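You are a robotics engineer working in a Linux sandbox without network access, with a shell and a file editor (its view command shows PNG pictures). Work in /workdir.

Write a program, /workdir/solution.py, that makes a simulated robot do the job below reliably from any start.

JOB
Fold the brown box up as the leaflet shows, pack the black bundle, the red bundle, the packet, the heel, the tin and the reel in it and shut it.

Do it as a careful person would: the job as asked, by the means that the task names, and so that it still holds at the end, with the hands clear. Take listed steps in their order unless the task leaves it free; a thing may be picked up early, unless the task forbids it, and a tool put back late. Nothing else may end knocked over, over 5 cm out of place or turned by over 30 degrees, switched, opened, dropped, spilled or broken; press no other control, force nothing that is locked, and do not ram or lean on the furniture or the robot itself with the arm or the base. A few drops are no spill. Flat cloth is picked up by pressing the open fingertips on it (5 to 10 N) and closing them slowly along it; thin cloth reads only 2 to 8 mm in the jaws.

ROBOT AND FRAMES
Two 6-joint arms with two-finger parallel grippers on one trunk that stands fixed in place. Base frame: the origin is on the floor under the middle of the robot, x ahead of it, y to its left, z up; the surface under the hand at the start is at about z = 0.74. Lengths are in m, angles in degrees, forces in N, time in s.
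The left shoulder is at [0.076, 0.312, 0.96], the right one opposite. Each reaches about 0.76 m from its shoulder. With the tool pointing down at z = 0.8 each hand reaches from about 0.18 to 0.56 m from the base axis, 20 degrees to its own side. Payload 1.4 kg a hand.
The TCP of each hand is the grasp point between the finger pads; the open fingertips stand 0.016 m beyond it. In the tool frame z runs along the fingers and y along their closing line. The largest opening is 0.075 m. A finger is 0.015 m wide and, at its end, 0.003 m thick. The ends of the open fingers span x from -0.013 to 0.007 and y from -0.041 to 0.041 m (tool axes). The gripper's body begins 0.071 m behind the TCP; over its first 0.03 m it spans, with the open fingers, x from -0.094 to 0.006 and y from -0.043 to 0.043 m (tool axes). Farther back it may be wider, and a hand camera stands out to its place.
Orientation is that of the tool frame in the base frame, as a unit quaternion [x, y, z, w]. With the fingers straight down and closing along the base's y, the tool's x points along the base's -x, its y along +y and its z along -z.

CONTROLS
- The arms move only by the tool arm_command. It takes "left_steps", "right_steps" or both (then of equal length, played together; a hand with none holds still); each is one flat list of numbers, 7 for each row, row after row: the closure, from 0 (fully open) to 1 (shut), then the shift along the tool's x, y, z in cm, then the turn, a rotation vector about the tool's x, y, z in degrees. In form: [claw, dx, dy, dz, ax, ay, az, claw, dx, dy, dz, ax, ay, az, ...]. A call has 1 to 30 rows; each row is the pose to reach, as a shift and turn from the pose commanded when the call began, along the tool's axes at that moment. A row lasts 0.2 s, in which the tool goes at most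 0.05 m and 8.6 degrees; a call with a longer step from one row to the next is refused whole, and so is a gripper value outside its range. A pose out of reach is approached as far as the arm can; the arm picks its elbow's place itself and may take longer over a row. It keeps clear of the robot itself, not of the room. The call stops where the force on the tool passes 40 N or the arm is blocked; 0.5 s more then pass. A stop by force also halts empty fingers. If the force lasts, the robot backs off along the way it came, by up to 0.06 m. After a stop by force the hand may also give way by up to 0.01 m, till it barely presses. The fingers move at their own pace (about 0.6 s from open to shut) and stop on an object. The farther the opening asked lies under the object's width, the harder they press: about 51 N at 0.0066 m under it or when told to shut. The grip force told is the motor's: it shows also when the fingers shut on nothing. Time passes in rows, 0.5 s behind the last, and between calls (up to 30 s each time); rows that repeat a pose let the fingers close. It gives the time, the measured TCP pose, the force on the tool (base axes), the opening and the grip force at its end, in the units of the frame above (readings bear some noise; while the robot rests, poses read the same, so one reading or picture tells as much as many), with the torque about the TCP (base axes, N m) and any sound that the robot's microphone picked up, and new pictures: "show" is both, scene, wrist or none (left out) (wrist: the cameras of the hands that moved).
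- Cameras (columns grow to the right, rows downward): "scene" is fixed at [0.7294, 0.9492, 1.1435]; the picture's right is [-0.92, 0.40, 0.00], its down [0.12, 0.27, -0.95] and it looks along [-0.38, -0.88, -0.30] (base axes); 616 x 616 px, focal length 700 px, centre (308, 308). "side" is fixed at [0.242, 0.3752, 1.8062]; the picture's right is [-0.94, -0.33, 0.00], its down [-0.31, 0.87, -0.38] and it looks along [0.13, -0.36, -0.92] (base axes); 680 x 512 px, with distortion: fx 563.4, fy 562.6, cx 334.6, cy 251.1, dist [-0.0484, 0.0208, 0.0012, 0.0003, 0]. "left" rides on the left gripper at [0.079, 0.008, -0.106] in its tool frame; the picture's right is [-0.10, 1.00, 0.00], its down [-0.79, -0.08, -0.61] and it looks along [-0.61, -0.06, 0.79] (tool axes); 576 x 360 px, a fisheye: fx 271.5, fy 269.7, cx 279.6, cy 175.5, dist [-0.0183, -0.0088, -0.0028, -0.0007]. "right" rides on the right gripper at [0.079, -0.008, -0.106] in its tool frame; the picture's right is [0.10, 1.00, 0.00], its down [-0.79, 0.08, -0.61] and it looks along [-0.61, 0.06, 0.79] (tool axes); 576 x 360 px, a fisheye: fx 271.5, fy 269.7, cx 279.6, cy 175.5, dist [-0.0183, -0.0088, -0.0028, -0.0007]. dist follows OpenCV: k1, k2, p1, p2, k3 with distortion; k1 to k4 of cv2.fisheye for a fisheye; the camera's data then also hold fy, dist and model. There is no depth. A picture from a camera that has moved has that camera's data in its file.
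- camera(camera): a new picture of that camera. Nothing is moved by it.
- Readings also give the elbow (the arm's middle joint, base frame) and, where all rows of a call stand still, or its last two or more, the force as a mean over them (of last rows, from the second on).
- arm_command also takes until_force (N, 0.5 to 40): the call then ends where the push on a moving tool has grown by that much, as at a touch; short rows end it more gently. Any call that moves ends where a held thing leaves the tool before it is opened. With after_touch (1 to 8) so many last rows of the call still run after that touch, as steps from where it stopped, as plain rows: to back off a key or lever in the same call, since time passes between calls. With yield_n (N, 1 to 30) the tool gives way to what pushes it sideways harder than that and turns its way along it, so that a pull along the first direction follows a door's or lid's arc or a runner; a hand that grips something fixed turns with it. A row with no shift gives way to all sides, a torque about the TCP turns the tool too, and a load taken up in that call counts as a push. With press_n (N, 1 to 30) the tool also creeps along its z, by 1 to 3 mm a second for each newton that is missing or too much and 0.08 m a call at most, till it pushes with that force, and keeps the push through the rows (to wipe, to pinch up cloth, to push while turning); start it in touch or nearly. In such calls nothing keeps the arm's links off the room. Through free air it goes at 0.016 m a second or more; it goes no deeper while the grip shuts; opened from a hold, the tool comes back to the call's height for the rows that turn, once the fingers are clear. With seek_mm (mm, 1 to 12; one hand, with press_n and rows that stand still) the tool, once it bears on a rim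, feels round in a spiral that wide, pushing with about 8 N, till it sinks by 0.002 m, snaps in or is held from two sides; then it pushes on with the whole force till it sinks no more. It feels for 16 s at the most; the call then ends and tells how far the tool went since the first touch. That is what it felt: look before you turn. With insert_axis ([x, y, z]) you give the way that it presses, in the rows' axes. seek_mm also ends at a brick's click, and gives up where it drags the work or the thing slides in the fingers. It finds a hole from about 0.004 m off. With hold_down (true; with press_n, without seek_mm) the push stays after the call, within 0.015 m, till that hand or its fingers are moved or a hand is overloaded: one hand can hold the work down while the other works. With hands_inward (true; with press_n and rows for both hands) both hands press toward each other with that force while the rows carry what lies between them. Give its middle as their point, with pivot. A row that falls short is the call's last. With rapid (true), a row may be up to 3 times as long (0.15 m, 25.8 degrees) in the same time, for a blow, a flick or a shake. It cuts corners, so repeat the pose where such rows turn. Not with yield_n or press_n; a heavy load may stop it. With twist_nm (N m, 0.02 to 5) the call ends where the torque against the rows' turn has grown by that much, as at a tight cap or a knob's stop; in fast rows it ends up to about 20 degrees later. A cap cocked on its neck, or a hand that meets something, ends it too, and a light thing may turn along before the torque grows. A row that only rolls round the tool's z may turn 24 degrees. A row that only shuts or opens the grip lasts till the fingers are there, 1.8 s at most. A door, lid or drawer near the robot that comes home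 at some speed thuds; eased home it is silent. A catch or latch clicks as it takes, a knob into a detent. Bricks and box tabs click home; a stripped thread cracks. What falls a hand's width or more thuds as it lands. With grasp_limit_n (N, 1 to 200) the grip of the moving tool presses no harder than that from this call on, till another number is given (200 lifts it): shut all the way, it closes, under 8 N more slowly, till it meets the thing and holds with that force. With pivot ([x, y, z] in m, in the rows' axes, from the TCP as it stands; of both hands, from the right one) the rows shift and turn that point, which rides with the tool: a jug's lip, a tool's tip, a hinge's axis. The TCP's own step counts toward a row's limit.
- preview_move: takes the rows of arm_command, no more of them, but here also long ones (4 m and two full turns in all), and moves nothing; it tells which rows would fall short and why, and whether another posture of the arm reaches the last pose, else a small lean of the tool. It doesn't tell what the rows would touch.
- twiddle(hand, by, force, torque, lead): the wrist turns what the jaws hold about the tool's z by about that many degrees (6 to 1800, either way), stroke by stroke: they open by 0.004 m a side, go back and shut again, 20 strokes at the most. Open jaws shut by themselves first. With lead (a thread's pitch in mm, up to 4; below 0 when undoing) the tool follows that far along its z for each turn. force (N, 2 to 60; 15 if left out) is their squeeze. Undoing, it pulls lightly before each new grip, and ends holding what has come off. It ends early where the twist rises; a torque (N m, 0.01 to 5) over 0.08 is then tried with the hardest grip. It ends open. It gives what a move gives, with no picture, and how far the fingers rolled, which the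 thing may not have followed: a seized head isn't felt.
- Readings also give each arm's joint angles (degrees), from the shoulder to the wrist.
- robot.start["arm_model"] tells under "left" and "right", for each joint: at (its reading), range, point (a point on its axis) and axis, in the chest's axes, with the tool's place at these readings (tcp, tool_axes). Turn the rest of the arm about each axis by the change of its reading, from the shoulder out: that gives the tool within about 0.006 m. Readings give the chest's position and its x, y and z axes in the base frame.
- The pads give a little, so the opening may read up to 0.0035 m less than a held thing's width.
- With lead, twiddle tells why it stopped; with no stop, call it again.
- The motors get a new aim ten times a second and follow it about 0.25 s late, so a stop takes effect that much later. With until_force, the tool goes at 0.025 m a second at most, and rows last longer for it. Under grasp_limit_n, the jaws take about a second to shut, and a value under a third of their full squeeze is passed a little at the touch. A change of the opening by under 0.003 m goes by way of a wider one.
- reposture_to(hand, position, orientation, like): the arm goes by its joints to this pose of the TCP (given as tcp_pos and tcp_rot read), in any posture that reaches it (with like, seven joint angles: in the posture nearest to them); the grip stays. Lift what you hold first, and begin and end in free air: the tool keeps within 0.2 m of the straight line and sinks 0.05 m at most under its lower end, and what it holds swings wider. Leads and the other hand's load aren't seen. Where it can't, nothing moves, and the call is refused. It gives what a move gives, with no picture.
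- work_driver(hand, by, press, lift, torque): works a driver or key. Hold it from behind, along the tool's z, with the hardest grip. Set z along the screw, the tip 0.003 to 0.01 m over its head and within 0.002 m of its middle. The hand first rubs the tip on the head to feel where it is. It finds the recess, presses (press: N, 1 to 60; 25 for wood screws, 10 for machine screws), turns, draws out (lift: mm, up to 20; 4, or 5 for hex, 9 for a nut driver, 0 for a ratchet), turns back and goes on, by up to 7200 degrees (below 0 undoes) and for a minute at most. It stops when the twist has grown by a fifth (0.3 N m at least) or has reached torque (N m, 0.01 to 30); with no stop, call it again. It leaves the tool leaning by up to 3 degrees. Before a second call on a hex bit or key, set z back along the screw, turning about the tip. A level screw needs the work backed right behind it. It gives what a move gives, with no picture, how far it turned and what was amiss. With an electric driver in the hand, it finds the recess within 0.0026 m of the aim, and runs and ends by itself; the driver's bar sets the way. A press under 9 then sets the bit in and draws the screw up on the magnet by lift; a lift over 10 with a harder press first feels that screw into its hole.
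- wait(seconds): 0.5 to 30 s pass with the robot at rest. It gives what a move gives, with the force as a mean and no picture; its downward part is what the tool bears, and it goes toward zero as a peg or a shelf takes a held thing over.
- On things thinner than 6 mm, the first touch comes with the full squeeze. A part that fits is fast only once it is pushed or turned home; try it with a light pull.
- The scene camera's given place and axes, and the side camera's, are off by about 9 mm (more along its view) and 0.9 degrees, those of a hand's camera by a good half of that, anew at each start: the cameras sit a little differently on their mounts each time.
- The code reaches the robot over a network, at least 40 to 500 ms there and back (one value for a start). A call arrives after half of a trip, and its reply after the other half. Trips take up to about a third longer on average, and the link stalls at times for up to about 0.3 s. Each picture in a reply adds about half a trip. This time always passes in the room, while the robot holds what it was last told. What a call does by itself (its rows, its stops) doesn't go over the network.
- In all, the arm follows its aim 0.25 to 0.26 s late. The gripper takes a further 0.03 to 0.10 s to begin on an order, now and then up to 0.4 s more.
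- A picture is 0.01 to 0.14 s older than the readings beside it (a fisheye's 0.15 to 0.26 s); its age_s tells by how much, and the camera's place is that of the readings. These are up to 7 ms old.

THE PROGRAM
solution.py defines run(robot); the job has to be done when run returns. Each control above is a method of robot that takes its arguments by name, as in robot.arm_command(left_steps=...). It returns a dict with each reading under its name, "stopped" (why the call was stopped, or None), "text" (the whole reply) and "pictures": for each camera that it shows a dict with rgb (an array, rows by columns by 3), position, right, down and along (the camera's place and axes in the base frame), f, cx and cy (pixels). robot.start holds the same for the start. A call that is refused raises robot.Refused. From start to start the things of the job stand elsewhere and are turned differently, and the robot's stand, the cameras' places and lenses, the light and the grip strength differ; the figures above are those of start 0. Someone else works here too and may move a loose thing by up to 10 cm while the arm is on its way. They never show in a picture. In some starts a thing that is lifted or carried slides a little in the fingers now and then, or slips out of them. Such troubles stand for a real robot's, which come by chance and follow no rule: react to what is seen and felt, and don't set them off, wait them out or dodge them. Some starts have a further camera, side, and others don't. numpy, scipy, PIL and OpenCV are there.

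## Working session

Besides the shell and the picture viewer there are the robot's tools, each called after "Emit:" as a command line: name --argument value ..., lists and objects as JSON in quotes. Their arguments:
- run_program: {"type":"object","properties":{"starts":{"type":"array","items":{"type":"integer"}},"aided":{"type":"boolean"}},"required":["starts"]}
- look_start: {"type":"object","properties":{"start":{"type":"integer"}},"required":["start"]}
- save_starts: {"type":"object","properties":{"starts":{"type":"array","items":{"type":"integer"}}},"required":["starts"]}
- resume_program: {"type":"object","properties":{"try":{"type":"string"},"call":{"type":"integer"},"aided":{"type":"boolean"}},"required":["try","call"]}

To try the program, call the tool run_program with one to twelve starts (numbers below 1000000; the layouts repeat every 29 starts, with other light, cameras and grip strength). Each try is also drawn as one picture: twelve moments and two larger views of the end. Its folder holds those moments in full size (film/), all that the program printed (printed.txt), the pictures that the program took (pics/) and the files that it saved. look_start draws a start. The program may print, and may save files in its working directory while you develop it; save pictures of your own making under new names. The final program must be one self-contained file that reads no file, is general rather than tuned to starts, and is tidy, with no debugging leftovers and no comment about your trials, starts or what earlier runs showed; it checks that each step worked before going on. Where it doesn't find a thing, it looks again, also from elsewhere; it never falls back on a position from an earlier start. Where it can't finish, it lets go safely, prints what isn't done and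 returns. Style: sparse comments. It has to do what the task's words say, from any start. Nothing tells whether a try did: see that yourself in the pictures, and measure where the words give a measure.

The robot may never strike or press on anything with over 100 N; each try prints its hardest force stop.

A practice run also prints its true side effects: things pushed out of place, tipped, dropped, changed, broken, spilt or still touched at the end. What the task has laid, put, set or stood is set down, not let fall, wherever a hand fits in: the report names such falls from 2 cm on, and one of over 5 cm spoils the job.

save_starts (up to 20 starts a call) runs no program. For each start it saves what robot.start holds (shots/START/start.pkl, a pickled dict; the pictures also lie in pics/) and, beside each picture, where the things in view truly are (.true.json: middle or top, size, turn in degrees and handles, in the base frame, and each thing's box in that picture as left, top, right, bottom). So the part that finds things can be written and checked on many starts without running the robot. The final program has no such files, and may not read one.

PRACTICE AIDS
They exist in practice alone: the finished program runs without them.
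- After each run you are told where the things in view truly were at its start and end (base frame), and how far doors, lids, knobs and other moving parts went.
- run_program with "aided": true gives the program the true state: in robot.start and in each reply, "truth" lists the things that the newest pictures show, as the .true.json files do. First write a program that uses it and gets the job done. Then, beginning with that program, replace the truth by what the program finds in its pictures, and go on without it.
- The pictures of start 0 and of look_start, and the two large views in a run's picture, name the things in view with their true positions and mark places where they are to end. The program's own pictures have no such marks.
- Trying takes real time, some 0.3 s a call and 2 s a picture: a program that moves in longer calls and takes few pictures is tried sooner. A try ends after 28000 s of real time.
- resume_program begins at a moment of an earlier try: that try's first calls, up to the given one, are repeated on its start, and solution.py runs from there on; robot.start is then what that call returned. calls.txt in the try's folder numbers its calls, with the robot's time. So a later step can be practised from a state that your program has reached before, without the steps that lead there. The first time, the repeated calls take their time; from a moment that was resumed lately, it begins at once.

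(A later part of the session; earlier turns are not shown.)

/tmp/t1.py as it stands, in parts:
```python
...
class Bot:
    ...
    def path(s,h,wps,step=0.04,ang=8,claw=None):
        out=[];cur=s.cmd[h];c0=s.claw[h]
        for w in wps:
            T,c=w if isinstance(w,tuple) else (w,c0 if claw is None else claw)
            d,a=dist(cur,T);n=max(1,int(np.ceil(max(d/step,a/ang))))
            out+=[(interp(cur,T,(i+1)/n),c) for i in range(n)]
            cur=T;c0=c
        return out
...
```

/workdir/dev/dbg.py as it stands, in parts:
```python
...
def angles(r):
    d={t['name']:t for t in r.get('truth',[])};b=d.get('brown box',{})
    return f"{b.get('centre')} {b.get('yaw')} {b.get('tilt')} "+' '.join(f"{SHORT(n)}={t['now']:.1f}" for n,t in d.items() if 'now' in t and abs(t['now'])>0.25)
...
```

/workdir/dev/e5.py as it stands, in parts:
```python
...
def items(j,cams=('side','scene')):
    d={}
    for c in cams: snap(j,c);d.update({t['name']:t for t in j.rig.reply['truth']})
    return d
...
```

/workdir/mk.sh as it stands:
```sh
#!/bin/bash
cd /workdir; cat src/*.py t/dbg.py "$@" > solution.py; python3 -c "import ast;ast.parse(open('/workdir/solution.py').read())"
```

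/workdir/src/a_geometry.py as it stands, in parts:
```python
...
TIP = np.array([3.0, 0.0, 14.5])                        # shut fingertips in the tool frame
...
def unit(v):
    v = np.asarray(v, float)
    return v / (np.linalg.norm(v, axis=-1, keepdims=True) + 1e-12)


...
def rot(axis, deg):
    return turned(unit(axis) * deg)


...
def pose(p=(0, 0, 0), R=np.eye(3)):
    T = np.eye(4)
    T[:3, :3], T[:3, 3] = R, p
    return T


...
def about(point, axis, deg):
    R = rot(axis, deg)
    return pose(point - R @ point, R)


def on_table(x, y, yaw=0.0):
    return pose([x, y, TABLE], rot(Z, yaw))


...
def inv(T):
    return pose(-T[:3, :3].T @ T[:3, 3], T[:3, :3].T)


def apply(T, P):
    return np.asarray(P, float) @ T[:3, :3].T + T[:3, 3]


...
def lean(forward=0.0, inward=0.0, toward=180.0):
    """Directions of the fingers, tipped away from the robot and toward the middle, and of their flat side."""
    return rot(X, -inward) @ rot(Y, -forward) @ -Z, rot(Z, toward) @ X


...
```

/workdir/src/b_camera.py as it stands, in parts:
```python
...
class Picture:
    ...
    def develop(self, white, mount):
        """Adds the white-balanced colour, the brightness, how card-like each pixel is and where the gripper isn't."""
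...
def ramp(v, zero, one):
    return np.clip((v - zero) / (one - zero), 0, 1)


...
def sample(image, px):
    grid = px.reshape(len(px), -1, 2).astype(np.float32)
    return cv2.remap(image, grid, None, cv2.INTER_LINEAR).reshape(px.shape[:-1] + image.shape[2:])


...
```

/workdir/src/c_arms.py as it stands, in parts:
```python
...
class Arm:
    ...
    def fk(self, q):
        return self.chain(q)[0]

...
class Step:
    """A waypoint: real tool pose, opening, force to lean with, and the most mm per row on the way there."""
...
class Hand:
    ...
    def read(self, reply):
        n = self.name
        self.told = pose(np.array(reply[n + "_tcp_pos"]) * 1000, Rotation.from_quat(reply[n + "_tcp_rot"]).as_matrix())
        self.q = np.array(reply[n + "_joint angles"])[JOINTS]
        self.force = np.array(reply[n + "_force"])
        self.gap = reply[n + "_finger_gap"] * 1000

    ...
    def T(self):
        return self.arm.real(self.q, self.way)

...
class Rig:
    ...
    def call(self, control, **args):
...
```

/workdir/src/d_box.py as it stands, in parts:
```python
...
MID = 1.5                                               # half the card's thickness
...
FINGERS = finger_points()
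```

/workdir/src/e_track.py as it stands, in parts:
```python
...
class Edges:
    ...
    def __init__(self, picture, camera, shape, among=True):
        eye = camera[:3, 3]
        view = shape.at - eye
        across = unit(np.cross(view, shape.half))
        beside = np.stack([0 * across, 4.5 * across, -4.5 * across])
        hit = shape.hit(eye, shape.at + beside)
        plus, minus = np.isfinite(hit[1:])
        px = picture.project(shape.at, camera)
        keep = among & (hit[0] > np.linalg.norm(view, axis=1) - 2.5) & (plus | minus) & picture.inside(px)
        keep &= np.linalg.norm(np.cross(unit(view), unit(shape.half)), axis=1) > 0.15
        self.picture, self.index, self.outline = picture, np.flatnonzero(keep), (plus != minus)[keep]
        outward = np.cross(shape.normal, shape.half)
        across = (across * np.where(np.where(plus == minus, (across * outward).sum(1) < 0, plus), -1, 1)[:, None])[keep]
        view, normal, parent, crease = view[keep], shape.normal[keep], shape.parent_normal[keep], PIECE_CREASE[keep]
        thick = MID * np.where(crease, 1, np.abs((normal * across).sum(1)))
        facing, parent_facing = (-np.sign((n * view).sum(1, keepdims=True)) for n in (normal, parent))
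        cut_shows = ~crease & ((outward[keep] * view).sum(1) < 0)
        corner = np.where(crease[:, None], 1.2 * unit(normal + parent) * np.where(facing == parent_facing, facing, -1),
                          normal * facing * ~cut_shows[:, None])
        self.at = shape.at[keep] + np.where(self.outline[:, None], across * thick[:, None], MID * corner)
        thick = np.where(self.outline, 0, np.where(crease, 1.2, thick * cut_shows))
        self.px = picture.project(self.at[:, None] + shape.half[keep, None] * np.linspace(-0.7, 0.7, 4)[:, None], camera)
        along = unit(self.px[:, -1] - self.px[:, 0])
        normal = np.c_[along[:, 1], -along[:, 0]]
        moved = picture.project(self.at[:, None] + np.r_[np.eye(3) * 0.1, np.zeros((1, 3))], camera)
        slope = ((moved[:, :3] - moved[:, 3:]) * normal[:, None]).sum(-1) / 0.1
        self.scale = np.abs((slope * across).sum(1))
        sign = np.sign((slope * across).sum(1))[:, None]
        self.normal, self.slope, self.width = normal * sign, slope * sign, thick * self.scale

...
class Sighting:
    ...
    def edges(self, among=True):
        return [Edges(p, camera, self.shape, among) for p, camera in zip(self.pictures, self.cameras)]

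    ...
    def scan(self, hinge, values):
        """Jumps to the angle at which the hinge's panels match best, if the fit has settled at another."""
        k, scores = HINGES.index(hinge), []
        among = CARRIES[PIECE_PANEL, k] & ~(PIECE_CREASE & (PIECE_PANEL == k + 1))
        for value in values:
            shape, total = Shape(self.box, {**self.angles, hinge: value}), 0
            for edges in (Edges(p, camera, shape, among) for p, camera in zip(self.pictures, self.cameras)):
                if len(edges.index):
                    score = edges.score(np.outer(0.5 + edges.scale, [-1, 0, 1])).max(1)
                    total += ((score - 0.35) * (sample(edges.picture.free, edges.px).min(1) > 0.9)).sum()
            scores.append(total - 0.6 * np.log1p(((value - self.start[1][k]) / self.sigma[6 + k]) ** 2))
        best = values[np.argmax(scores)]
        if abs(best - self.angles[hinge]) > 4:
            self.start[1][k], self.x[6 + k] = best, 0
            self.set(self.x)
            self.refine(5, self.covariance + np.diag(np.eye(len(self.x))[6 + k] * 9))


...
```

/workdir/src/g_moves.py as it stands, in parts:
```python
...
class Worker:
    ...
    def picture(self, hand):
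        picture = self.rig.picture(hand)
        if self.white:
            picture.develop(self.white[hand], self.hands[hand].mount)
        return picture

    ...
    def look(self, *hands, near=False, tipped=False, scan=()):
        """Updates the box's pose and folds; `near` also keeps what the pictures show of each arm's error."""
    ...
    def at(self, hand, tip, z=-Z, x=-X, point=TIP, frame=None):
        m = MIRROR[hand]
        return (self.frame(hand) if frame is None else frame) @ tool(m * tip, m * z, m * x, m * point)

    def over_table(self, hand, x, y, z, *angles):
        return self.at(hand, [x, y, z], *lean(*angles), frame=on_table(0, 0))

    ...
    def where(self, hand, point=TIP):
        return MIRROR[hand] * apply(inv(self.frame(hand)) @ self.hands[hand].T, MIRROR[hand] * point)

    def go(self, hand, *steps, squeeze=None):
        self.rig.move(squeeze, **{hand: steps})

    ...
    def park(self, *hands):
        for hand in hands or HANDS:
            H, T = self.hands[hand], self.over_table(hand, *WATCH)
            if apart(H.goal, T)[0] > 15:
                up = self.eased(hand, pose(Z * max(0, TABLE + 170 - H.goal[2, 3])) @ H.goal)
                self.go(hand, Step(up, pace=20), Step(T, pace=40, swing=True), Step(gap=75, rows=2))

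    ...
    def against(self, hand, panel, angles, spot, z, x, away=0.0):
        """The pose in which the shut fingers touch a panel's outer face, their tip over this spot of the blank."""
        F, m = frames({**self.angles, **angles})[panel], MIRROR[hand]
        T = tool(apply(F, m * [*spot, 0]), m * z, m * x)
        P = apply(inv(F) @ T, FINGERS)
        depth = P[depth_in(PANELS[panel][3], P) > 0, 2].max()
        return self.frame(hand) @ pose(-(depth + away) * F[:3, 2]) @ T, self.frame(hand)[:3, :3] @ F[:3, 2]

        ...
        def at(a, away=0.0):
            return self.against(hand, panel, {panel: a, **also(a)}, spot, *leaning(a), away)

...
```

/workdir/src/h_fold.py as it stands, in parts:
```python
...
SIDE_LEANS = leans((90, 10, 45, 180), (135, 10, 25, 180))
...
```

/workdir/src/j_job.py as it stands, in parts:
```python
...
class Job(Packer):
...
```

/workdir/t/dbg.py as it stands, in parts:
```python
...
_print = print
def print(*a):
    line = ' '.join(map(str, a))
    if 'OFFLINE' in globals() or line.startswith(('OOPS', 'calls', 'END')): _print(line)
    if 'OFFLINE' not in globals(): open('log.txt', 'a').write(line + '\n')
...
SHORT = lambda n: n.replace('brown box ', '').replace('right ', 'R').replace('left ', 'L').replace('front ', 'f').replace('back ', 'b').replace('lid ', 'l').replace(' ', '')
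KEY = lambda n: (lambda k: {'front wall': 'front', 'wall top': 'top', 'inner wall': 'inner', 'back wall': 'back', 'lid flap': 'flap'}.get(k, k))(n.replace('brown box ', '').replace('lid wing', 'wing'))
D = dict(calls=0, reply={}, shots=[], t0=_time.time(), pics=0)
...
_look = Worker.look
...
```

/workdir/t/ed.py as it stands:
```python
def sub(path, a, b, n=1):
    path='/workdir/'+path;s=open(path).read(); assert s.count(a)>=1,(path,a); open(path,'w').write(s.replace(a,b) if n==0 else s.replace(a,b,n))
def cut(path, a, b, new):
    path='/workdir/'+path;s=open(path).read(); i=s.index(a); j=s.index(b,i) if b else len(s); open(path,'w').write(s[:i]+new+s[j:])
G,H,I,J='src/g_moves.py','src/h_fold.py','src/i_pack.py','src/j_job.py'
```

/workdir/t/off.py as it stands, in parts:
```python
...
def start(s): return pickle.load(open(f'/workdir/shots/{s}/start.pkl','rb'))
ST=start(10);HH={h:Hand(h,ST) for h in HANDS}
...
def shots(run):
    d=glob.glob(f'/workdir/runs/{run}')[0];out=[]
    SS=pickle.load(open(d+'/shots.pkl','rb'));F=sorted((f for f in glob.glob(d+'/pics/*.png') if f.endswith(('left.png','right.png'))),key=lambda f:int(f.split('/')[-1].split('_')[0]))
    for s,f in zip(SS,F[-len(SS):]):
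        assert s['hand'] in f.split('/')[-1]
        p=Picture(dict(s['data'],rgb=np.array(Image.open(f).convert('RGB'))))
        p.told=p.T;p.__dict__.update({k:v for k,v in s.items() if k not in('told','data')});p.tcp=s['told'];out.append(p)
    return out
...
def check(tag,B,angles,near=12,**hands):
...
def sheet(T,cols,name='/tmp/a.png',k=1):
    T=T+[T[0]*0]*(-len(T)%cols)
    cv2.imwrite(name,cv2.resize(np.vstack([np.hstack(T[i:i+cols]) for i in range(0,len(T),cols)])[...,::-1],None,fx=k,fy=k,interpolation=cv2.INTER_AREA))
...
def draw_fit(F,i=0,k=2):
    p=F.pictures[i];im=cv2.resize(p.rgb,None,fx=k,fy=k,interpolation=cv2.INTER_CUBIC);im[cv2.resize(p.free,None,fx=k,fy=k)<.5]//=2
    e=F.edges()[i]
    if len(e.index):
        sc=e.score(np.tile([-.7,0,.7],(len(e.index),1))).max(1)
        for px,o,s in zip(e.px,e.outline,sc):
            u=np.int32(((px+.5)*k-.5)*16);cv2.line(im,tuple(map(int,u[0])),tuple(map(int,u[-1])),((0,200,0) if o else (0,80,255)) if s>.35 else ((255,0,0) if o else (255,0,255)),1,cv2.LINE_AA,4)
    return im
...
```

```bash
cd /workdir && grep -vE 'look pinch' runs/084_start2/log.txt | head -48 | cut -c1-200; python3 - <<'E'
import pickle
s=pickle.load(open('/workdir/shots/2/start.pkl','rb'))
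print(s['arm_model']['right']['range'], s['arm_model']['right']['at'])
E
```

```text
#74 look calibrate lr n178 s0.98 box err [0, 0, 0] -0 
#80 pick left reel g32.8/74.7 (409,34) y31 t0 
#87 look prepare lr n176 s0.98 box err [1, 1, 0] -0 
#91 look slide_blank lr n69 s1.00 box err [-2, 0, 0] -0 
   STOP 94 ['left', 'right'] stopped in row 3 (right hand): the arm was blocked (hand on something outside); the commanded pose is now the 
#94 !! slide_blank stopped in row 3 (right hand): the arm was blocked (hand on something outside); the commanded pose is now the measured one (383,29) y15 t0 
  RECOVER 94 stopped in row 3 (right hand): the arm was blocked (hand on something outside); the comman ['prepare', 'slide_blank', 'move', 'play']
#113 look prepare lr n180 s0.99 box err [-2, -1, 0] 1 
#115 look prepare lr n180 s0.99 box err [-2, -1, 0] 1 
#119 look slide_blank lr n64 s0.98 box err [-3, -1, 0] 1 
#127 look slide_blank lr n61 s1.00 box err [0, 0, 0] 1 
#127 slide_blank  g0.1/0.0 (359,25) y1 t0 
#138 look prepare lr n180 s1.00 box err [-1, -1, 0] 1 
#144 pick left black bundle g32.0/75.0 (359,25) y1 t0 
#159 drag right heel g74.3/0.0 (359,25) y1 t0 
#167 pick right heel g74.3/49.0 (359,25) y1 t0 
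#183 drag left packet g0.0/74.8 (359,25) y1 t0 
#186 look prepare lr n182 s1.00 box err [-1, -1, 0] 1 
home [355.  30.] middle 30.830244566656702 edge 204 {'black bundle': [-35.0, 259.0], 'red bundle': [-45.0, -251.0], 'packet': [157.0, 219.0], 'heel': [55.0, -271.0], 'tin': [152.0, -268.0], 'reel': [1
== saved a at call 186 t None
#191 look side_up lr n124 s0.95 box err [-5, -4, 0] 1 
   STOP 200 ['left'] stopped in row 3 (left hand): the held thing left the tool; the commanded pose is now the measured one
#203 pinch_ear left g42.4/0.2 (360,32) y2 t0 
#208 look side_up lr n72 s0.97 box err [-2, -3, 0] 0 Lside=19(-1)
   STOP 210 ['left'] stopped in row 4 (left hand): the force on the tool passed its limit at 40 N (the readings are from after the 
  RECOVER 211 stopped in row 4 (left hand): the force on the tool passed its limit at 40 N (the readings ['ensure', 'act', 'side_up', 'go', 'move', 'play']
#221 look ensure lr n178 s0.99 box err [-2, -1, 0] 0 Lside=19(-2)
#226 look side_up lr n125 s0.95 box err [-6, -5, 0] 0 
#233 push_over left left side g0.0/0.0 (364,-26) y2 t0 Lside=39
   OFF 236 right 72 mm 14.5 deg [ 30.   25.6 114.8   2.5  64.8  34.9] [ 0.1  0.5 -0.2]
   OFF 237 right 71 mm 14.2 deg [ 30.   25.5 114.8   2.9  64.8  34.9] [ 0.9  0.5 -0.9]
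   OFF 238 right 19 mm 14.3 deg [ -6.6  -6.9 106.1  69.5  51.  -75.5] [-0.8  0.5 -0.5]
   OFF 239 right 19 mm 14.3 deg [ -6.6  -6.9 106.1  69.5  51.  -75.5] [ 0.4  0.5 -0.8]
#241 look ensure lr n148 s0.88 box err [0, 3, 0] -1 Lside=39(+20) Lfear=-0(-7) Lbear=0(-11)
#244 look take_wall lr n128 s0.96 box err [-1, 1, 0] -0 Lfear=-0(-4)
   OFF 246 left 25 mm 4.5 deg [26.3 37.5 99.8 31.3 84.3 35. ] [-2.3  0.   1.1]
#246 take_wall left g1.7/74.8 (373,-29) y2 t0 Lside=82
#253 look ensure lr n160 s0.86 box err [-3, 3, 0] -0 Lside=46(+35) Lfear=-0(-9) Lbear=0(-11)
   OFF 254 right 90 mm 15.8 deg [ 28.   28.4 111.4   5.6  65.2  33. ] [1.  0.4 0.2]
   OFF 255 right 92 mm 16.3 deg [ 28.   28.4 111.4   4.9  65.3  33. ] [-0.3 -0.3  0.8]
   OFF 256 right 97 mm 16.0 deg [ 28.7  32.7 111.8   0.3  65.8  32.6] [ 0.5 -1.3  0.6]
   OFF 257 right 97 mm 16.1 deg [ 28.7  32.7 111.8   0.1  65.8  32.6] [-0.1 -0.6  1.2]
#260 look side_up lr n110 s0.81 box err [0, -2, 0] 1 Lside=46(+33) Lbear=0(-15)
#269 push_over left left side g0.1/0.2 (373,19) y3 t0 Lside=46
   OFF 272 right 71 mm 14.7 deg [ 25.9  22.3 111.7  -5.8  57.5  39. ] [-1.   0.4 -1.1]
   OFF 273 right 70 mm 14.4 deg [ 25.9  22.3 111.7  -5.3  57.4  39. ] [ 0.1  0.9 -1.3]
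   OFF 274 right 18 mm 14.3 deg [ -6.4  -6.8 106.1  68.9  52.7 -74.8] [-0.3  0.7 -0.3]
   OFF 275 right 17 mm 14.3 deg [ -6.4  -6.8 106.1  69.   52.7 -74.9] [-0.8  1.2 -1.6]
[[-148.0, 173.0], [-88.0, 118.0], [0.0, 0.0], [2.0, 175.0], [-88.0, 88.0], [2.0, 178.0], [-118.0, 118.0]] [-30.29, 5.4, 0.0, 96.02, 78.5, 90.55, -29.74]
```

View /workdir/runs/084_start2/film.png

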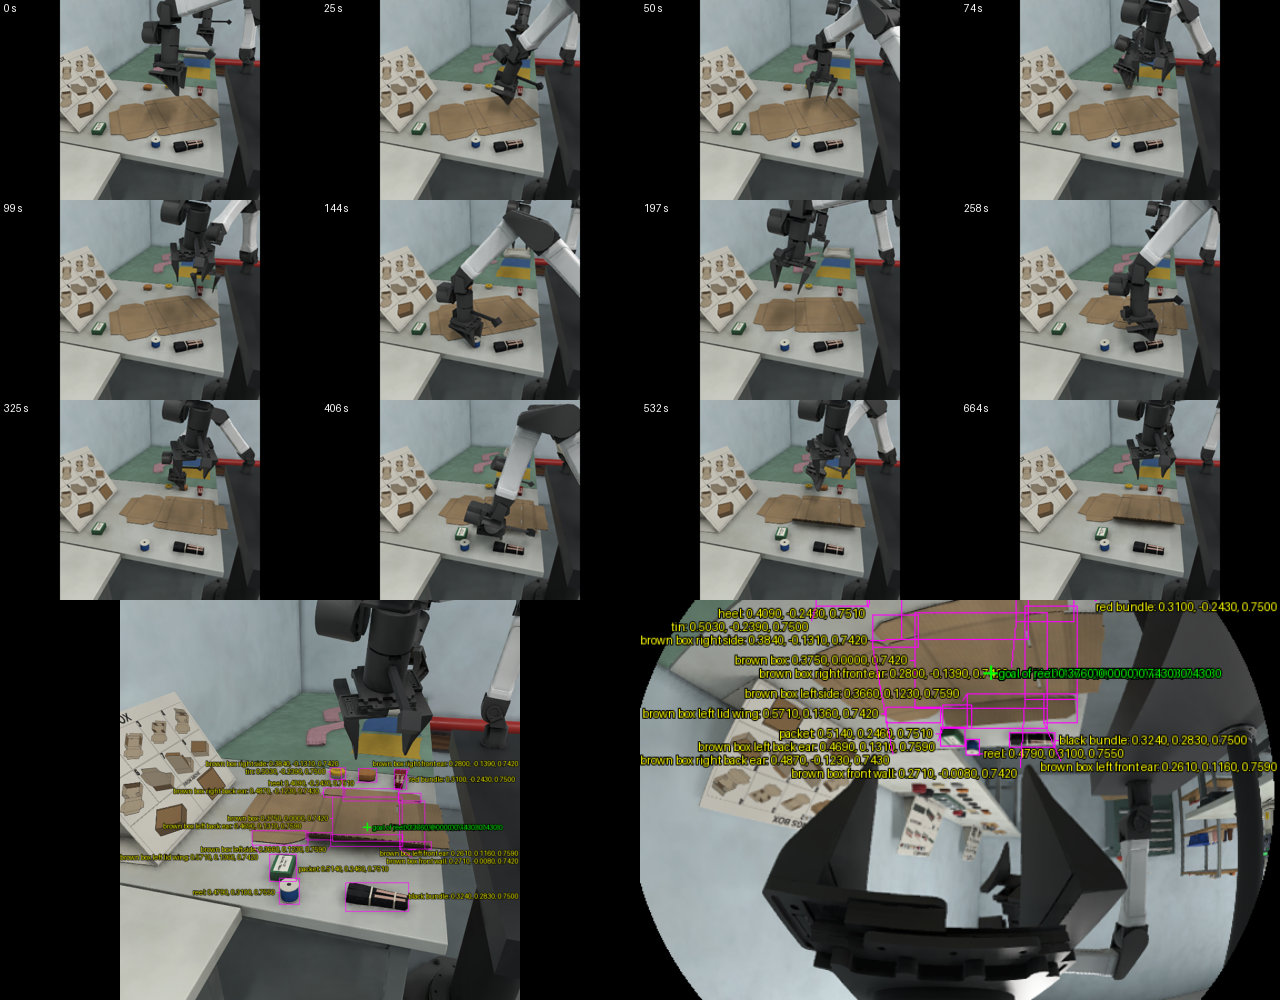

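```bash
cd /workdir && ls runs/084_start2; grep -E '^ *(20[89]|21[0-2]|22[2-9]|23[0-7])\b' runs/084_start2/calls.txt | cut -c1-260
```

```text
a.pkl
calls.txt
film
film.png
log.txt
pics
printed.txt
shots.pkl
solution.py
208 397.6 s camera
209 402.6 s arm_command
210 404.5 s arm_command
211 406.0 s arm_command
212 407.2 s arm_command
222 433.7 s arm_command
223 435.5 s arm_command
224 436.9 s arm_command
225 437.4 s camera
226 437.9 s camera
227 443.2 s arm_command
228 444.8 s arm_command
229 450.8 s arm_command
230 452.0 s arm_command
231 453.3 s arm_command
232 474.2 s wait
233 477.5 s arm_command
234 479.7 s arm_command
235 484.6 s arm_command
236 486.6 s arm_command
237 487.8 s arm_command
```

```bash
cd /workdir
cat t/off.py; cat t/d3.py
```

```text
OFFLINE=1
import pickle,json,glob,sys
exec(''.join(open(f).read() for f in sorted(glob.glob('/workdir/src/*.py')))+open('/workdir/t/dbg.py').read())
from PIL import Image
from scipy.spatial import cKDTree
def start(s): return pickle.load(open(f'/workdir/shots/{s}/start.pkl','rb'))
ST=start(10);HH={h:Hand(h,ST) for h in HANDS}
def things(s):
    d={}
    for f in glob.glob(f'/workdir/shots/{s}/pics/*.true.json'):
        for t in json.load(open(f))['things']: d[t['name']]=t
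    return d
def shots(run):
    d=glob.glob(f'/workdir/runs/{run}')[0];out=[]
    SS=pickle.load(open(d+'/shots.pkl','rb'));F=sorted((f for f in glob.glob(d+'/pics/*.png') if f.endswith(('left.png','right.png'))),key=lambda f:int(f.split('/')[-1].split('_')[0]))
    for s,f in zip(SS,F[-len(SS):]):
        assert s['hand'] in f.split('/')[-1]
        p=Picture(dict(s['data'],rgb=np.array(Image.open(f).convert('RGB'))))
        p.told=p.T;p.__dict__.update({k:v for k,v in s.items() if k not in('told','data')});p.tcp=s['told'];out.append(p)
    return out
def _grid(lo,hi,d=6):
    return np.stack(np.meshgrid(*[np.linspace(a,b,max(2,int((b-a)/d)+1)) for a,b in zip(lo,hi)]),-1).reshape(-1,3)
def _cyl(a,b,r,d=8):
    u=unit(b-a);v=unit(np.cross(u,[.3,.5,.8]));w=np.cross(u,v);t=np.linspace(0,1,int(np.linalg.norm(b-a)/d)+2);ph=np.linspace(0,2*np.pi,int(6.3*r/d)+4)
    return (a+t[:,None,None]*(b-a)+r*(np.cos(ph)[:,None]*v+np.sin(ph)[:,None]*w)).reshape(-1,3)
_F=[]
for z in np.r_[15,12,np.arange(9,-70,-4)]:
    xl=np.interp(-z,[-15,-9.5,2,22,43,55,60,70],[-3,-8,-17,-30,-50,-75,-94,-94]);t=np.interp(-z,[-15,-12,0,12,20,50,70],[2,3.1,5.3,7.4,10.5,23,25])
    for x in np.linspace(7,xl,max(2,int((7-xl)/4))): _F+=[(x,0,z),(x,t*np.interp(x,[-94,7],[.5,1]),z)]
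_F=np.array(_F)
def cloud(h,T,gap,q=None):
    arm=HH[h].arm;q,room=arm.solve(T,q);_,P,A=arm.chain(q)
    F=_F+[0,gap/2,0];F=np.r_[F,F*[1,-1,1]]
    C={'tip':F[F[:,2]>-10],'finger':F[F[:,2]<=-10],'body':np.r_[_grid([-94,-43,-95],[6,43,-71],8),_cyl(np.array([-44,0,-95.]),np.array([-44,0,-205.]),31)],
       'cam':np.r_[_grid([78,-20,-138],[108,20,-104]),_cyl(np.array([-14,0,-131.]),np.array([80,0,-127.]),5)]}
    C={k:apply(T,v) for k,v in C.items()}
    c=apply(T,[-44,0,-172.]);out=A[4]*np.sign(A[4]@(P[4]-c))
    C['wrist']=np.r_[_cyl(c+out*35,c+out*100,36),_cyl(P[3]-A[3]*35,P[3]+A[3]*35,35),_cyl(P[3],P[2],30,14)]
    return C,q,room
def panel_dist(P,B,angles):
    out={}
    for n,F in frames(angles).items():
        v=apply(inv(B@F),P)-[0,0,MID];O=np.array(PANELS[n][3],float);E=np.roll(O,-1,0)-O
        t=np.clip(((v[:,None,:2]-O)*E).sum(-1)/(E*E).sum(-1),0,1);d=np.linalg.norm(v[:,None,:2]-O-t[...,None]*E,axis=-1).min(1)
        out[n]=np.hypot(np.where(depth_in(O,v)>0,0,d),v[:,2]).min()-MID
    return out
def check(tag,B,angles,near=12,**hands):
    cl={};s=tag
    for h,(T,gap) in hands.items():
        C,q,room=cloud(h,T,gap);cl[h]=np.concatenate(list(C.values()));s+=f' | {h[0].upper()} room {room:.0f}'+(f' q{q.round()}' if room<8 else '')
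        for k,P in C.items():
            d=np.linalg.norm(np.maximum(np.abs(P-[40,0,830])-[120,420,30],0),axis=1).min()
            if d<near+8: s+=f' {k}-PLATE {d:.0f}'
            if k!='tip' and P[:,2].min()-740<near: s+=f' {k}-table {P[:,2].min()-740:.0f}'
            for n,d in panel_dist(P,B,angles).items():
                if d<(near if k!='tip' else 3): s+=f' {k}-{SHORT(n)} {d:.0f}'
    if len(cl)==2: s+=f" | apart {cKDTree(cl['left']).query(cl['right'])[0].min():.0f}"
    print(s);return cl
def overlay(pic,C,angles,k=2,col=(255,0,0),im=None):
    im=cv2.resize(pic.rgb,None,fx=k,fy=k,interpolation=cv2.INTER_CUBIC) if im is None else im
    for n,F in frames(angles).items():
        O=np.array(PANELS[n][3],float);O=np.concatenate([np.linspace(a,b,12) for a,b in zip(O,np.roll(O,-1,0))])
        u=(pic.project(apply(F,np.c_[O,O[:,0]*0+MID]),C)+.5)*k-.5;cv2.polylines(im,[np.int32(u*16)],True,col,1,cv2.LINE_AA,4)
    return im
def sheet(T,cols,name='/tmp/a.png',k=1):
    T=T+[T[0]*0]*(-len(T)%cols)
    cv2.imwrite(name,cv2.resize(np.vstack([np.hstack(T[i:i+cols]) for i in range(0,len(T),cols)])[...,::-1],None,fx=k,fy=k,interpolation=cv2.INTER_AREA))
def old_shots(run):
    S=pickle.load(open(glob.glob(f'/workdir/runs/{run}*/shots.pkl')[0],'rb'));out=[];A=dict.fromkeys(HINGES,0.);B=None
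    for i,s in enumerate(S):
        near=[t for u in S if abs(u['call']-s['call'])<=3 and all(apart(u['hands'][h][0],s['hands'][h][0])[0]<1 for h in HANDS) for t in u['truth']]
        known=set()
        for t in near:
            if 'now' in t: A[KEY(t['name'])]=t['now'];known.add(KEY(t['name']))
            if t['name']=='brown box': b=t;B=pose(np.array(b['centre'])*1000,rot(Z,b['yaw']+90)@rot(Y,-b['tilt']*(b['tilt']>3)))@pose(-1.2*Z);known.add('box')
        if s['C'] is not None:
            p=Picture(s['pic']);p.T=s['C'];p.hand=s['cam'];p.A=dict(A);p.B=B;p.known=known;p.call=s['call'];p.truth={t['name']:t for t in s['truth']};p.gap=s['hands'][p.hand][1];p.tool=s['hands'][p.hand][0];out.append(p)
    return out
def white_of(P):
    c=np.concatenate([np.log(cv2.blur(p.rgb,(3,3))[:230:2,40:-40:2].reshape(-1,3)+3.) for p in P]);t=c[:,::2]-c[:,1:2];t=t[c[:,1]>np.log(60)]
    m=CARD.copy()
    for r in (.16,.1,.06,.04,.04): m=np.median(t[np.linalg.norm(t-m,axis=1)<r],0)
    return m-CARD
def draw_fit(F,i=0,k=2):
    p=F.pictures[i];im=cv2.resize(p.rgb,None,fx=k,fy=k,interpolation=cv2.INTER_CUBIC);im[cv2.resize(p.free,None,fx=k,fy=k)<.5]//=2
    e=F.edges()[i]
    if len(e.index):
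        sc=e.score(np.tile([-.7,0,.7],(len(e.index),1))).max(1)
        for px,o,s in zip(e.px,e.outline,sc):
            u=np.int32(((px+.5)*k-.5)*16);cv2.line(im,tuple(map(int,u[0])),tuple(map(int,u[-1])),((0,200,0) if o else (0,80,255)) if s>.35 else ((255,0,0) if o else (255,0,255)),1,cv2.LINE_AA,4)
    return im
def cal_shots(s):
    B,c=pickle.load(open('/workdir/t/cal073.pkl','rb'))[s];P=shots(f'073_start{s}');st=start(s);H={h:Hand(h,st) for h in HANDS}
    for h in HANDS: H[h].mount=c[h][0];H[h].arm.set_error(c[h][1])
    for p in P:
        T=H[p.hand].arm.real(p.q,p.way);p.T=T@c[p.hand][0];p.tip=apply(T,TIP);p.develop(c[p.hand][2],c[p.hand][0])
    return B,P
YAW0={'black bundle':90,'red bundle':90,'packet':0,'heel':90,'tin':0,'reel':0}
exec(open('/workdir/t/off.py').read())
import inspect
class _R:
    class Refused(Exception): pass
    start=ST
def _send(self,rows,*a):
    for n in rows[0]:
        H=self.hands[n];H.sent=rows[-1][n][0];H.q=H.aim;H.gap=max(2,75*(1-H.claw))
    return dict(stopped=None,text='')
Rig.send=_send;Rig.call=Rig.picture=Worker.look=Folder.check_grip=lambda s,*a,**k:None
_at=Worker.attempt
def fake(s,h,*a,**k):
    r=_at(s,h,*a,**k)
    if a[0].gap in (39,30) and a[0].push.any(): s.hands[h].gap=42
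    return r
Worker.attempt=fake
_rows=Hand.rows;W={}
def rows(s,step):
    f=[x.function for x in inspect.stack(0)[3:8] if x.function not in('go','move','attempt','<module>','<listcomp>','fake','both','follow')];k=s.name[0]+':'+'<'.join(f[:2])
    try: o=_rows(s,step)
    except Failed: W[k]=(-99,0);s.aim=s.aim;return [(s.sent,s.claw)]
    m=np.minimum(s.aim-s.arm.low,s.arm.high-s.aim);m[1]+=10
    if m.min()<W.get(k,(6,))[0]: W[k]=(int(m.min()),int(m.argmin()))
    return o
Hand.rows=rows
Packer.glance=lambda *a:True
def pick(s,h,n): s.hands[h].gap=30;return 4
Packer.pick=pick
_rec=Packer.recover
def rec(s):
    import traceback;e=sys.exc_info()[1];print('  rec',e,[f.name for f in traceback.extract_tb(e.__traceback__)][-4:]);_rec(s)
Packer.recover=rec
for hx,hy in eval(sys.argv[1]):
    W.clear();j=Job(_R());j.box=j.home=on_table(hx,hy);j.park();j.edge=200;j.middle=0
    Folder.latch_front=lambda s,h:setattr(s.rig,'clicks',2)
    j.places={n:on_table(380,np.sign(SLOTS[n][1])*230) for n in SLOTS}
    for f in (j.fold,j.fill,j.close):
        try: f()
        except Failed as e: print('FAILED',f.__name__,e)
    print(hx,hy,{k:v for k,v in W.items() if 'park' not in k})
```

```bash
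cd /workdir && cat >> t/off.py <<'E'
_SC={}
def relook(run,call,**over):
    P=_SC.get(run) or _SC.setdefault(run,shots(run));n0=[p for p in P if p.call==call][0].look[0];Q=[p for p in P if getattr(p,'look',[None])[0]==n0]
    for p in Q:
        m,e,w=p.cal[p.hand];p.tip=apply(p.T@inv(m),TIP);p.develop(w,m)
    j=Worker.__new__(Worker);j.box,j.angles,j.doubt=Q[0].look[1][0],dict(Q[0].look[1][1]),dict(Q[0].look[1][2]);it={p.hand:p for p in Q};j.picture=it.get
    s=_look(j,*it,**{**Q[0].look[2],**over});tr={}
    for p in Q: tr.update(p.truth)
    s.true={KEY(n):t['now'] for n,t in tr.items() if 'now' in t};s.prior=Q[0].look[1];s.j=j;return s
E
cat > /tmp/a.py <<'E'
exec(open('/workdir/t/off.py').read())
s=relook('084_start11',520);print(s.angles['left wing'],s.prior[1]['left wing'],s.prior[2]['left wing'])
s2=relook('084_start11',520,scan=());print({k:round(v) for k,v in s2.angles.items()},s2.true)
sheet([draw_fit(s,0)[:400,200:1000],draw_fit(s,1)[:400,200:1000],draw_fit(s2,0)[:400,200:1000],draw_fit(s2,1)[:400,200:1000]],2)
E
python3 /tmp/a.py
```

```text
50.48562814519433 87 8
{'front': 92, 'top': 90, 'inner': 98, 'back': 34, 'lid': 24, 'flap': -2, 'left side': 88, 'left front ear': 86, 'left back ear': 96, 'left wing': 81, 'right side': 89, 'right front ear': 86, 'right back ear': 97, 'right wing': 83} {'right wing': 81.9, 'right side': 89.4, 'left wing': 79.6, 'left side': 88.8, 'right front ear': 89.6, 'right back ear': 97.8, 'left front ear': 89.6, 'left back ear': 96.1}
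```

View /tmp/a.png

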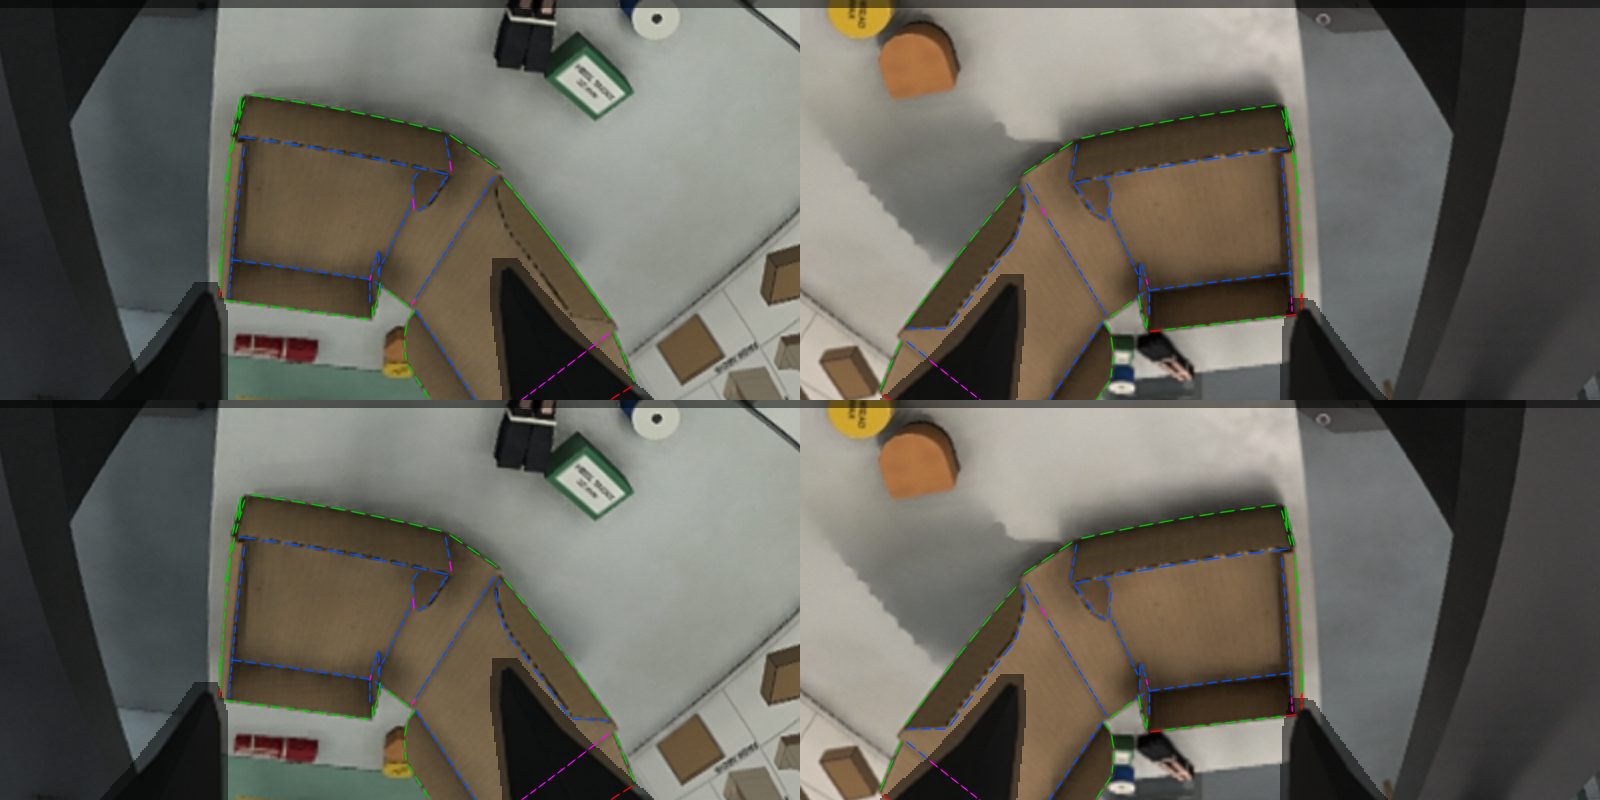

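```bash
cd /workdir && python3 - <<'E'
exec(open('t/ed.py').read())
sub('src/e_track.py','''        thick = MID * np.where(crease, 1, np.abs((normal * across).sum(1)))
''','''        thick = MID * np.where(crease, 1, np.abs((normal * across).sum(1)))
        self.broadside = ramp(np.abs((normal * unit(view)).sum(1)), 0.05, 0.3)
''')
sub('src/e_track.py','''total += ((score - 0.35) * (sample(edges.picture.free, edges.px).min(1) > 0.9)).sum()''',
'''total += (score - 0.35) @ (edges.broadside * (sample(edges.picture.free, edges.px).min(1) > 0.9))''')
E
cat > t/scans.py <<'E'
exec(open('/workdir/t/off.py').read())
import os
for d in sorted(sum((glob.glob(f'/workdir/runs/{r}') for r in sys.argv[1:]),[])):
    run=os.path.basename(d);P=_SC.setdefault(run,shots(run));o=[]
    for c in sorted({max(q.call for q in P if getattr(q,'look',[None])[0]==p.look[0]) for p in P if hasattr(p,'look') and p.look[2].get('scan')}):
        s=relook(run,c);k=[p for p in P if p.call==c][0].look[2]['scan']
        o+=[f"{c}:{SHORT(n)}={s.true[n]:.0f}({s.angles[n]-s.true[n]:+.0f})" for n in k if n in s.true and abs(s.angles[n]-s.true[n])>3 and n not in('top','inner')]+['.']
    print(run,' '.join(o));_SC.clear()
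E
(python3 t/scans.py '084_start[01]*' > /tmp/1.txt & python3 t/scans.py '084_start[2-9]*' '083_*' > /tmp/2.txt; wait; cat /tmp/1.txt /tmp/2.txt)
```

```text
084_start0 . . . . 279:front=77(+18) . . . 356:Lwing=80(+3) . 378:Lwing=83(+3) . . .
084_start11 . . . . . . . . . . . 586:Lwing=86(-4) .
084_start14 . . . . . .
083_start0 . . . . . .
083_start11 . . . . . . . 385:front=51(+8) . . . .
083_start2 
083_start23 . 255:Rside=19(-3) . 275:Rside=19(-3) . . 320:Rfear=46(+5) . . . . .
083_start7 
084_start2 . 241:Lside=39(+20) . 277:Lside=46(+18) . 301:Lside=45(+19) .
084_start23 
084_start7 . . . . 302:front=76(+12) . 329:front=90(+15) . . . 399:Lwing=83(+5) . 421:Lwing=85(+4) . 443:Lwing=87(+3) . .
```

```bash
cd /workdir && cat > /tmp/a.py <<'E'
exec(open('/workdir/t/off.py').read())
class _R:
    start=ST
j=Job(_R());j.box=j.home=on_table(358,0)
for a,sp,aw in ((19,147,4),(19,142,0),(23,142,0),(27,142,0),(35,142,0),(28,147,4)):
    j.angles['left side']=a
    T=j.against('left','left side',{},(10,sp),*SIDE_LEANS(a),aw)[0];P=apply(inv(j.box)@T,FINGERS)
    print(a,sp,aw,'tip',apply(inv(j.box)@T,TIP),'lowest',P[P[:,2].argmin()])
# further pinch swing
j.angles['left side']=0
T0=j.at('left',[96,103,0],*lean(25,0.5),TIP-Y*42/2);Hd=j.at('right',[0,65,0],*lean(10,25))
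for hy in (30,-30):
  j.box=on_table(362,hy);T0=j.at('left',[96,103,0],*lean(25,0.5),TIP-Y*42/2);Hd=j.at('right',[0,65,0],*lean(10,25))
  for a in (48,56,64):
    check(f'{hy} {a}',j.box,{'left side':a},left=(about(apply(j.box,[0,106.5,MID]),X,a)@T0,42),right=(Hd,0))
E
python3 /tmp/a.py; grep -E 'STOP|pinch_ear (l|r)[ei]' runs/084_start14/log.txt | head -12 | cut -c1-150; python3 -c "
import json,glob
for f in glob.glob('/workdir/runs/084_start14/pics/*.json')[:1]: print(f)"; grep -E '^ *(27[6-9]|280|29[6-9])\b' runs/084_start14/calls.txt
```

```text
19 147 4 tip [ 10.  149.8   0.2] lowest [  6.1 150.9  -2.6]
19 142 0 tip [ 10.  144.9  -1. ] lowest [  6.1 146.   -3.8]
23 142 0 tip [ 10.  144.3   3.3] lowest [  6.1 145.4   0.6]
27 142 0 tip [ 10.  143.4   7.3] lowest [  6.1 144.4   4.6]
35 142 0 tip [ 10.  140.8  14.4] lowest [  6.1 141.9  11.7]
28 147 4 tip [ 10.  148.2   9.4] lowest [  6.1 149.3   6.6]
30 48 | L room 35 tip-back -1 tip-Lbear -1 finger-table 7 finger-bottom 5 finger-back 4 | R room 58 tip-bottom -1 | apart 1
30 56 | L room 22 tip-bottom 3 tip-back -1 tip-Lbear -1 finger-table 4 finger-bottom 2 finger-back 1 | R room 58 tip-bottom -1 | apart 1
30 64 | L room 4 q[ 41.  83.  41.  84. 153.  43.] tip-back -1 tip-Lbear -1 finger-table 1 finger-bottom -1 finger-back -1 body-bottom 9 | R room 58 tip-bottom -1 | apart 0
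-30 48 | L room 13 tip-back -1 tip-Lbear -1 finger-table 7 finger-bottom 5 finger-back 4 | R room 51 tip-bottom -1 | apart 2
-30 56 | L room -inf q[ 45.  86.  30.  88. 146.  44.] tip-bottom 3 tip-back -1 tip-Lbear -1 finger-table 4 finger-bottom 2 finger-back 1 | R room 51 tip-bottom -1 | apart 1
-30 64 | L room -inf q[ 46. 102.   2. 111. 150.  51.] tip-back -1 tip-Lbear -1 finger-table 1 finger-bottom -1 finger-back -1 body-bottom 9 wrist-back 11 | R room 51 tip-bottom -1 | apart 0
#196 pinch_ear left g42.1/0.1 (357,-20) y1 t0 
   STOP 197 ['left'] stopped in row 4 (left hand): the held thing left the tool; the commanded pose is now the measured one
#212 pinch_ear left g39.1/0.1 (358,-20) y0 t0 
   STOP 223 ['left'] stopped in row 1 (left hand): the held thing left the tool; the commanded pose is now the measured one
#224 pinch_ear left g39.1/0.1 (357,-20) y0 t0 
   STOP 234 ['left'] stopped in row 2 (left hand): the force on the tool passed its limit at 40 N (the readings are from after the 
#237 pinch_ear left g42.2/0.1 (357,-20) y0 t0 
#271 pinch_ear right g0.0/42.1 (358,-23) y0 t0 Lside=83 Lfear=-9 Lbear=-9
   STOP 279 ['right'] stopped in row 4 (right hand): the force on the tool passed its limit at 40 N (the readings are from after the
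   STOP 298 ['right'] stopped in row 4 (right hand): the force on the tool passed its limit at 40 N (the readings are from after the
   STOP 371 ['right'] arm can: row 11 (row 11: the arm would meet the robot's body; short by 0.01 m and 2.0 degrees)
   STOP 385 ['right'] arm can: row 10 (row 10: the arm would meet the robot's body; short by 0.008 m and 2.0 degrees)
/workdir/runs/084_start14/pics/147_right.json
276 579.4 s camera
277 584.4 s arm_command
278 586.1 s arm_command
279 587.8 s arm_command
280 589.4 s arm_command
296 628.3 s arm_command
297 630.0 s arm_command
298 631.7 s arm_command
299 633.2 s arm_command
```

```bash
cd /workdir && cat > t/x5.py <<'E'
def run(robot):
    j=Job(robot);H=j.hands['right'];j.park()
    def off(tag):
        for d in (12,-12):
            j.go('right',Step(j.over_table('right',380+d,200+d,200+d,0,0,150),pace=20,swing=True),Step(j.over_table('right',380,200,200,0,0,150),pace=5),Step(rows=2))
            _print(tag,d,H.q-H.aim,(H.told[:3,3]-H.arm.fk(H.aim)[:3,3]))
    off('clean')
    def bad():
        try: j.go('right',Step(j.over_table('right',300,100,80,0,0,180),swing=True),Step(j.over_table('right',225,100,40,0,0,180),pace=10))
        except Failed as e: _print(D['reply']['text'][:700].split('left_tcp')[0])
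        j.go('right',Step(j.over_table('right',330,100,80,0,0,180)))
    bad();off('after short')
    T=H.sent
    r=j.rig.call('reposture_to',hand='right',position=list(T[:3,3]/1000),orientation=list(Rotation.from_matrix(T[:3,:3]).as_quat()),like=list(D['reply']['right_joint angles']))
    _print(r['text'].split('left_tcp')[0][:500]);_print(H.q-H.aim);off('after reposture')
    try: j.go('right',Step(j.over_table('right',300,100,80,0,0,180),swing=True),Step(j.over_table('right',225,100,40,0,0,180),pace=10),Step(j.over_table('right',330,100,80,0,0,180),pace=15))
    except Failed as e: _print(D['reply']['text'][:700].split('left_tcp')[0])
    off('after mid short')
E
./mk.sh t/x5.py
```

```text
(no output)
```

Emit:
run_program --starts '[11]' --aided true

```text
start 11: the program ran to its end; ended at 42 s after 14 calls; force stops 0; side effects: none; picture: runs/085_start11/film.png
truly, at the start (base frame, m): brown box middle [0.445, -0.01, 0.741], turned -90.0 degrees; black bundle middle [0.456, 0.185, 0.75], turned -95.0 degrees; brown box inside top [0.446, -0.01, 0.743], turned -90.0 degrees; red bundle middle [0.347, -0.236, 0.75], turned -147.0 degrees; packet middle [0.728, 0.161, 0.751], turned -18.0 degrees; heel middle [0.566, -0.228, 0.751], turned -13.0 degrees; tin middle [0.74, -0.229, 0.75], turned 52.0 degrees; reel middle [0.549, 0.257, 0.755], turned -16.0 degrees; yellow duster middle [0.423, -0.627, 0.74]; brown box right front ear middle [0.339, -0.14, 0.741], turned to -0.0 degrees (shut 90.0, open 0.0); brown box left front ear middle [0.34, 0.122, 0.741], turned to -0.0 degrees (shut 90.0, open 0.0)
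truly, at the end (base frame, m): brown box middle [0.445, -0.01, 0.741], turned -90.0 degrees; black bundle middle [0.456, 0.185, 0.75], turned -95.0 degrees; brown box inside top [0.446, -0.01, 0.743], turned -90.0 degrees; red bundle middle [0.347, -0.236, 0.75], turned -147.0 degrees; packet middle [0.728, 0.161, 0.751], turned -18.0 degrees; heel middle [0.566, -0.228, 0.751], turned -13.0 degrees; tin middle [0.74, -0.229, 0.75], turned 52.0 degrees; reel middle [0.549, 0.257, 0.755], turned -16.0 degrees; brown box right front ear middle [0.339, -0.14, 0.741], turned to -0.0 degrees (shut 90.0, open 0.0); brown box right side middle [0.444, -0.141, 0.741], turned to 0.0 degrees (shut 90.0, open 0.0); brown box right back ear middle [0.547, -0.141, 0.741], turned to 0.0 degrees (shut 90.0, open 0.0); brown box front wall middle [0.341, -0.009, 0.741], turned to -0.0 degrees (shut 90.0, open 0.0); brown box left front ear middle [0.34, 0.122, 0.741], turned to -0.0 degrees (shut 90.0, open 0.0); brown box wall top middle [0.313, -0.009, 0.741], turned to -0.0 degrees (shut 90.0, open 0.0); brown box inner wall middle [0.286, -0.009, 0.741], turned to -0.0 degrees (shut 90.0, open 0.0); brown box left side middle [0.445, 0.121, 0.741], turned to 0.0 degrees (shut 90.0, open 0.0)
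truly, parts that move: brown box right front ear turns from 90 (shut) to 0 (open) degrees: -0 at the start, -0 to -0 on the way, -0 at the end; brown box left front ear turns from 90 (shut) to 0 (open) degrees: -0 at the start, -0 to -0 on the way, -0 at the end; brown box left side turns from 90 (shut) to 0 (open) degrees: 0 at the start, 0 to 0 on the way, 0 at the end; brown box left back ear turns from 90 (shut) to 0 (open) degrees: 0 at the start, 0 to 0 on the way, 0 at the end; brown box front wall turns from 90 (shut) to 0 (open) degrees: -0 at the start, -0 to -0 on the way, -0 at the end; brown box wall top turns from 90 (shut) to 0 (open) degrees: -0 at the start, -0 to -0 on the way, -0 at the end; brown box inner wall turns from 90 (shut) to 0 (open) degrees: -0 at the start, -0 to -0 on the way, -0 at the end; brown box back wall turns from 90 (shut) to 0 (open) degrees: -0 at the start, -0 to -0 on the way, -0 at the end
clean 12 [-0.3 -0.1 -0.2 -0.3  0.3  0.3] [ 2.8 -1.5  1. ]
clean -12 [ 0.2 -0.2  0.1  0.2 -0.5 -0.3] [-2.   1.6  0.9]
after short 12 [-0.1 -0.1 -0.2 -0.2  0.7  0.3] [ 2.3 -0.9  1.6]
after short -12 [ 0.2 -0.4  0.5  0.  -0.5 -0.2] [-2.7  1.8  0.2]
time_s: 25.6

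[ 0.2 -0.3  0.3  0.1 -0.5 -0.3]
after reposture 12 [-0.2 -0.1 -0.1 -0.3  0.6  0.3] [ 2.5 -1.5  1.2]
after reposture -12 [ 0.2 -0.1 -0.   0.2 -0.4 -0.3] [-1.6  1.6  1. ]
after mid short 12 [-0.3  0.  -0.4 -0.3 -0.4  0.3] [2.5 0.8 1.1]
after mid short -12 [ 0.1  0.1 -0.3  0.4  0.2 -0.4] [-0.3  0.1  0.9]
```

```bash
cd /workdir && sed -i "s/225,100,40/165,100,50/g" t/x5.py && python3 - <<'E'
s=open('/workdir/t/x5.py').read()
s=s.replace("    T=H.sent\n","    H.sent=H.sent@pose([10,0,0],rot(X,4));off('spoilt');T=H.sent\n").replace(".split('left_tcp')[0])\n        j.go",".split('left_tcp')[0],[l for l in D['reply']['text'].split('\\n') if 'reach' in l or 'command' in l])\n        j.go").replace(".split('left_tcp')[0])\n    off('after mid",".split('left_tcp')[0],[l for l in D['reply']['text'].split('\\n') if 'reach' in l or 'command' in l])\n    off('after mid")
open('/workdir/t/x5.py','w').write(s)
E
./mk.sh t/x5.py
```

```text
(no output)
```

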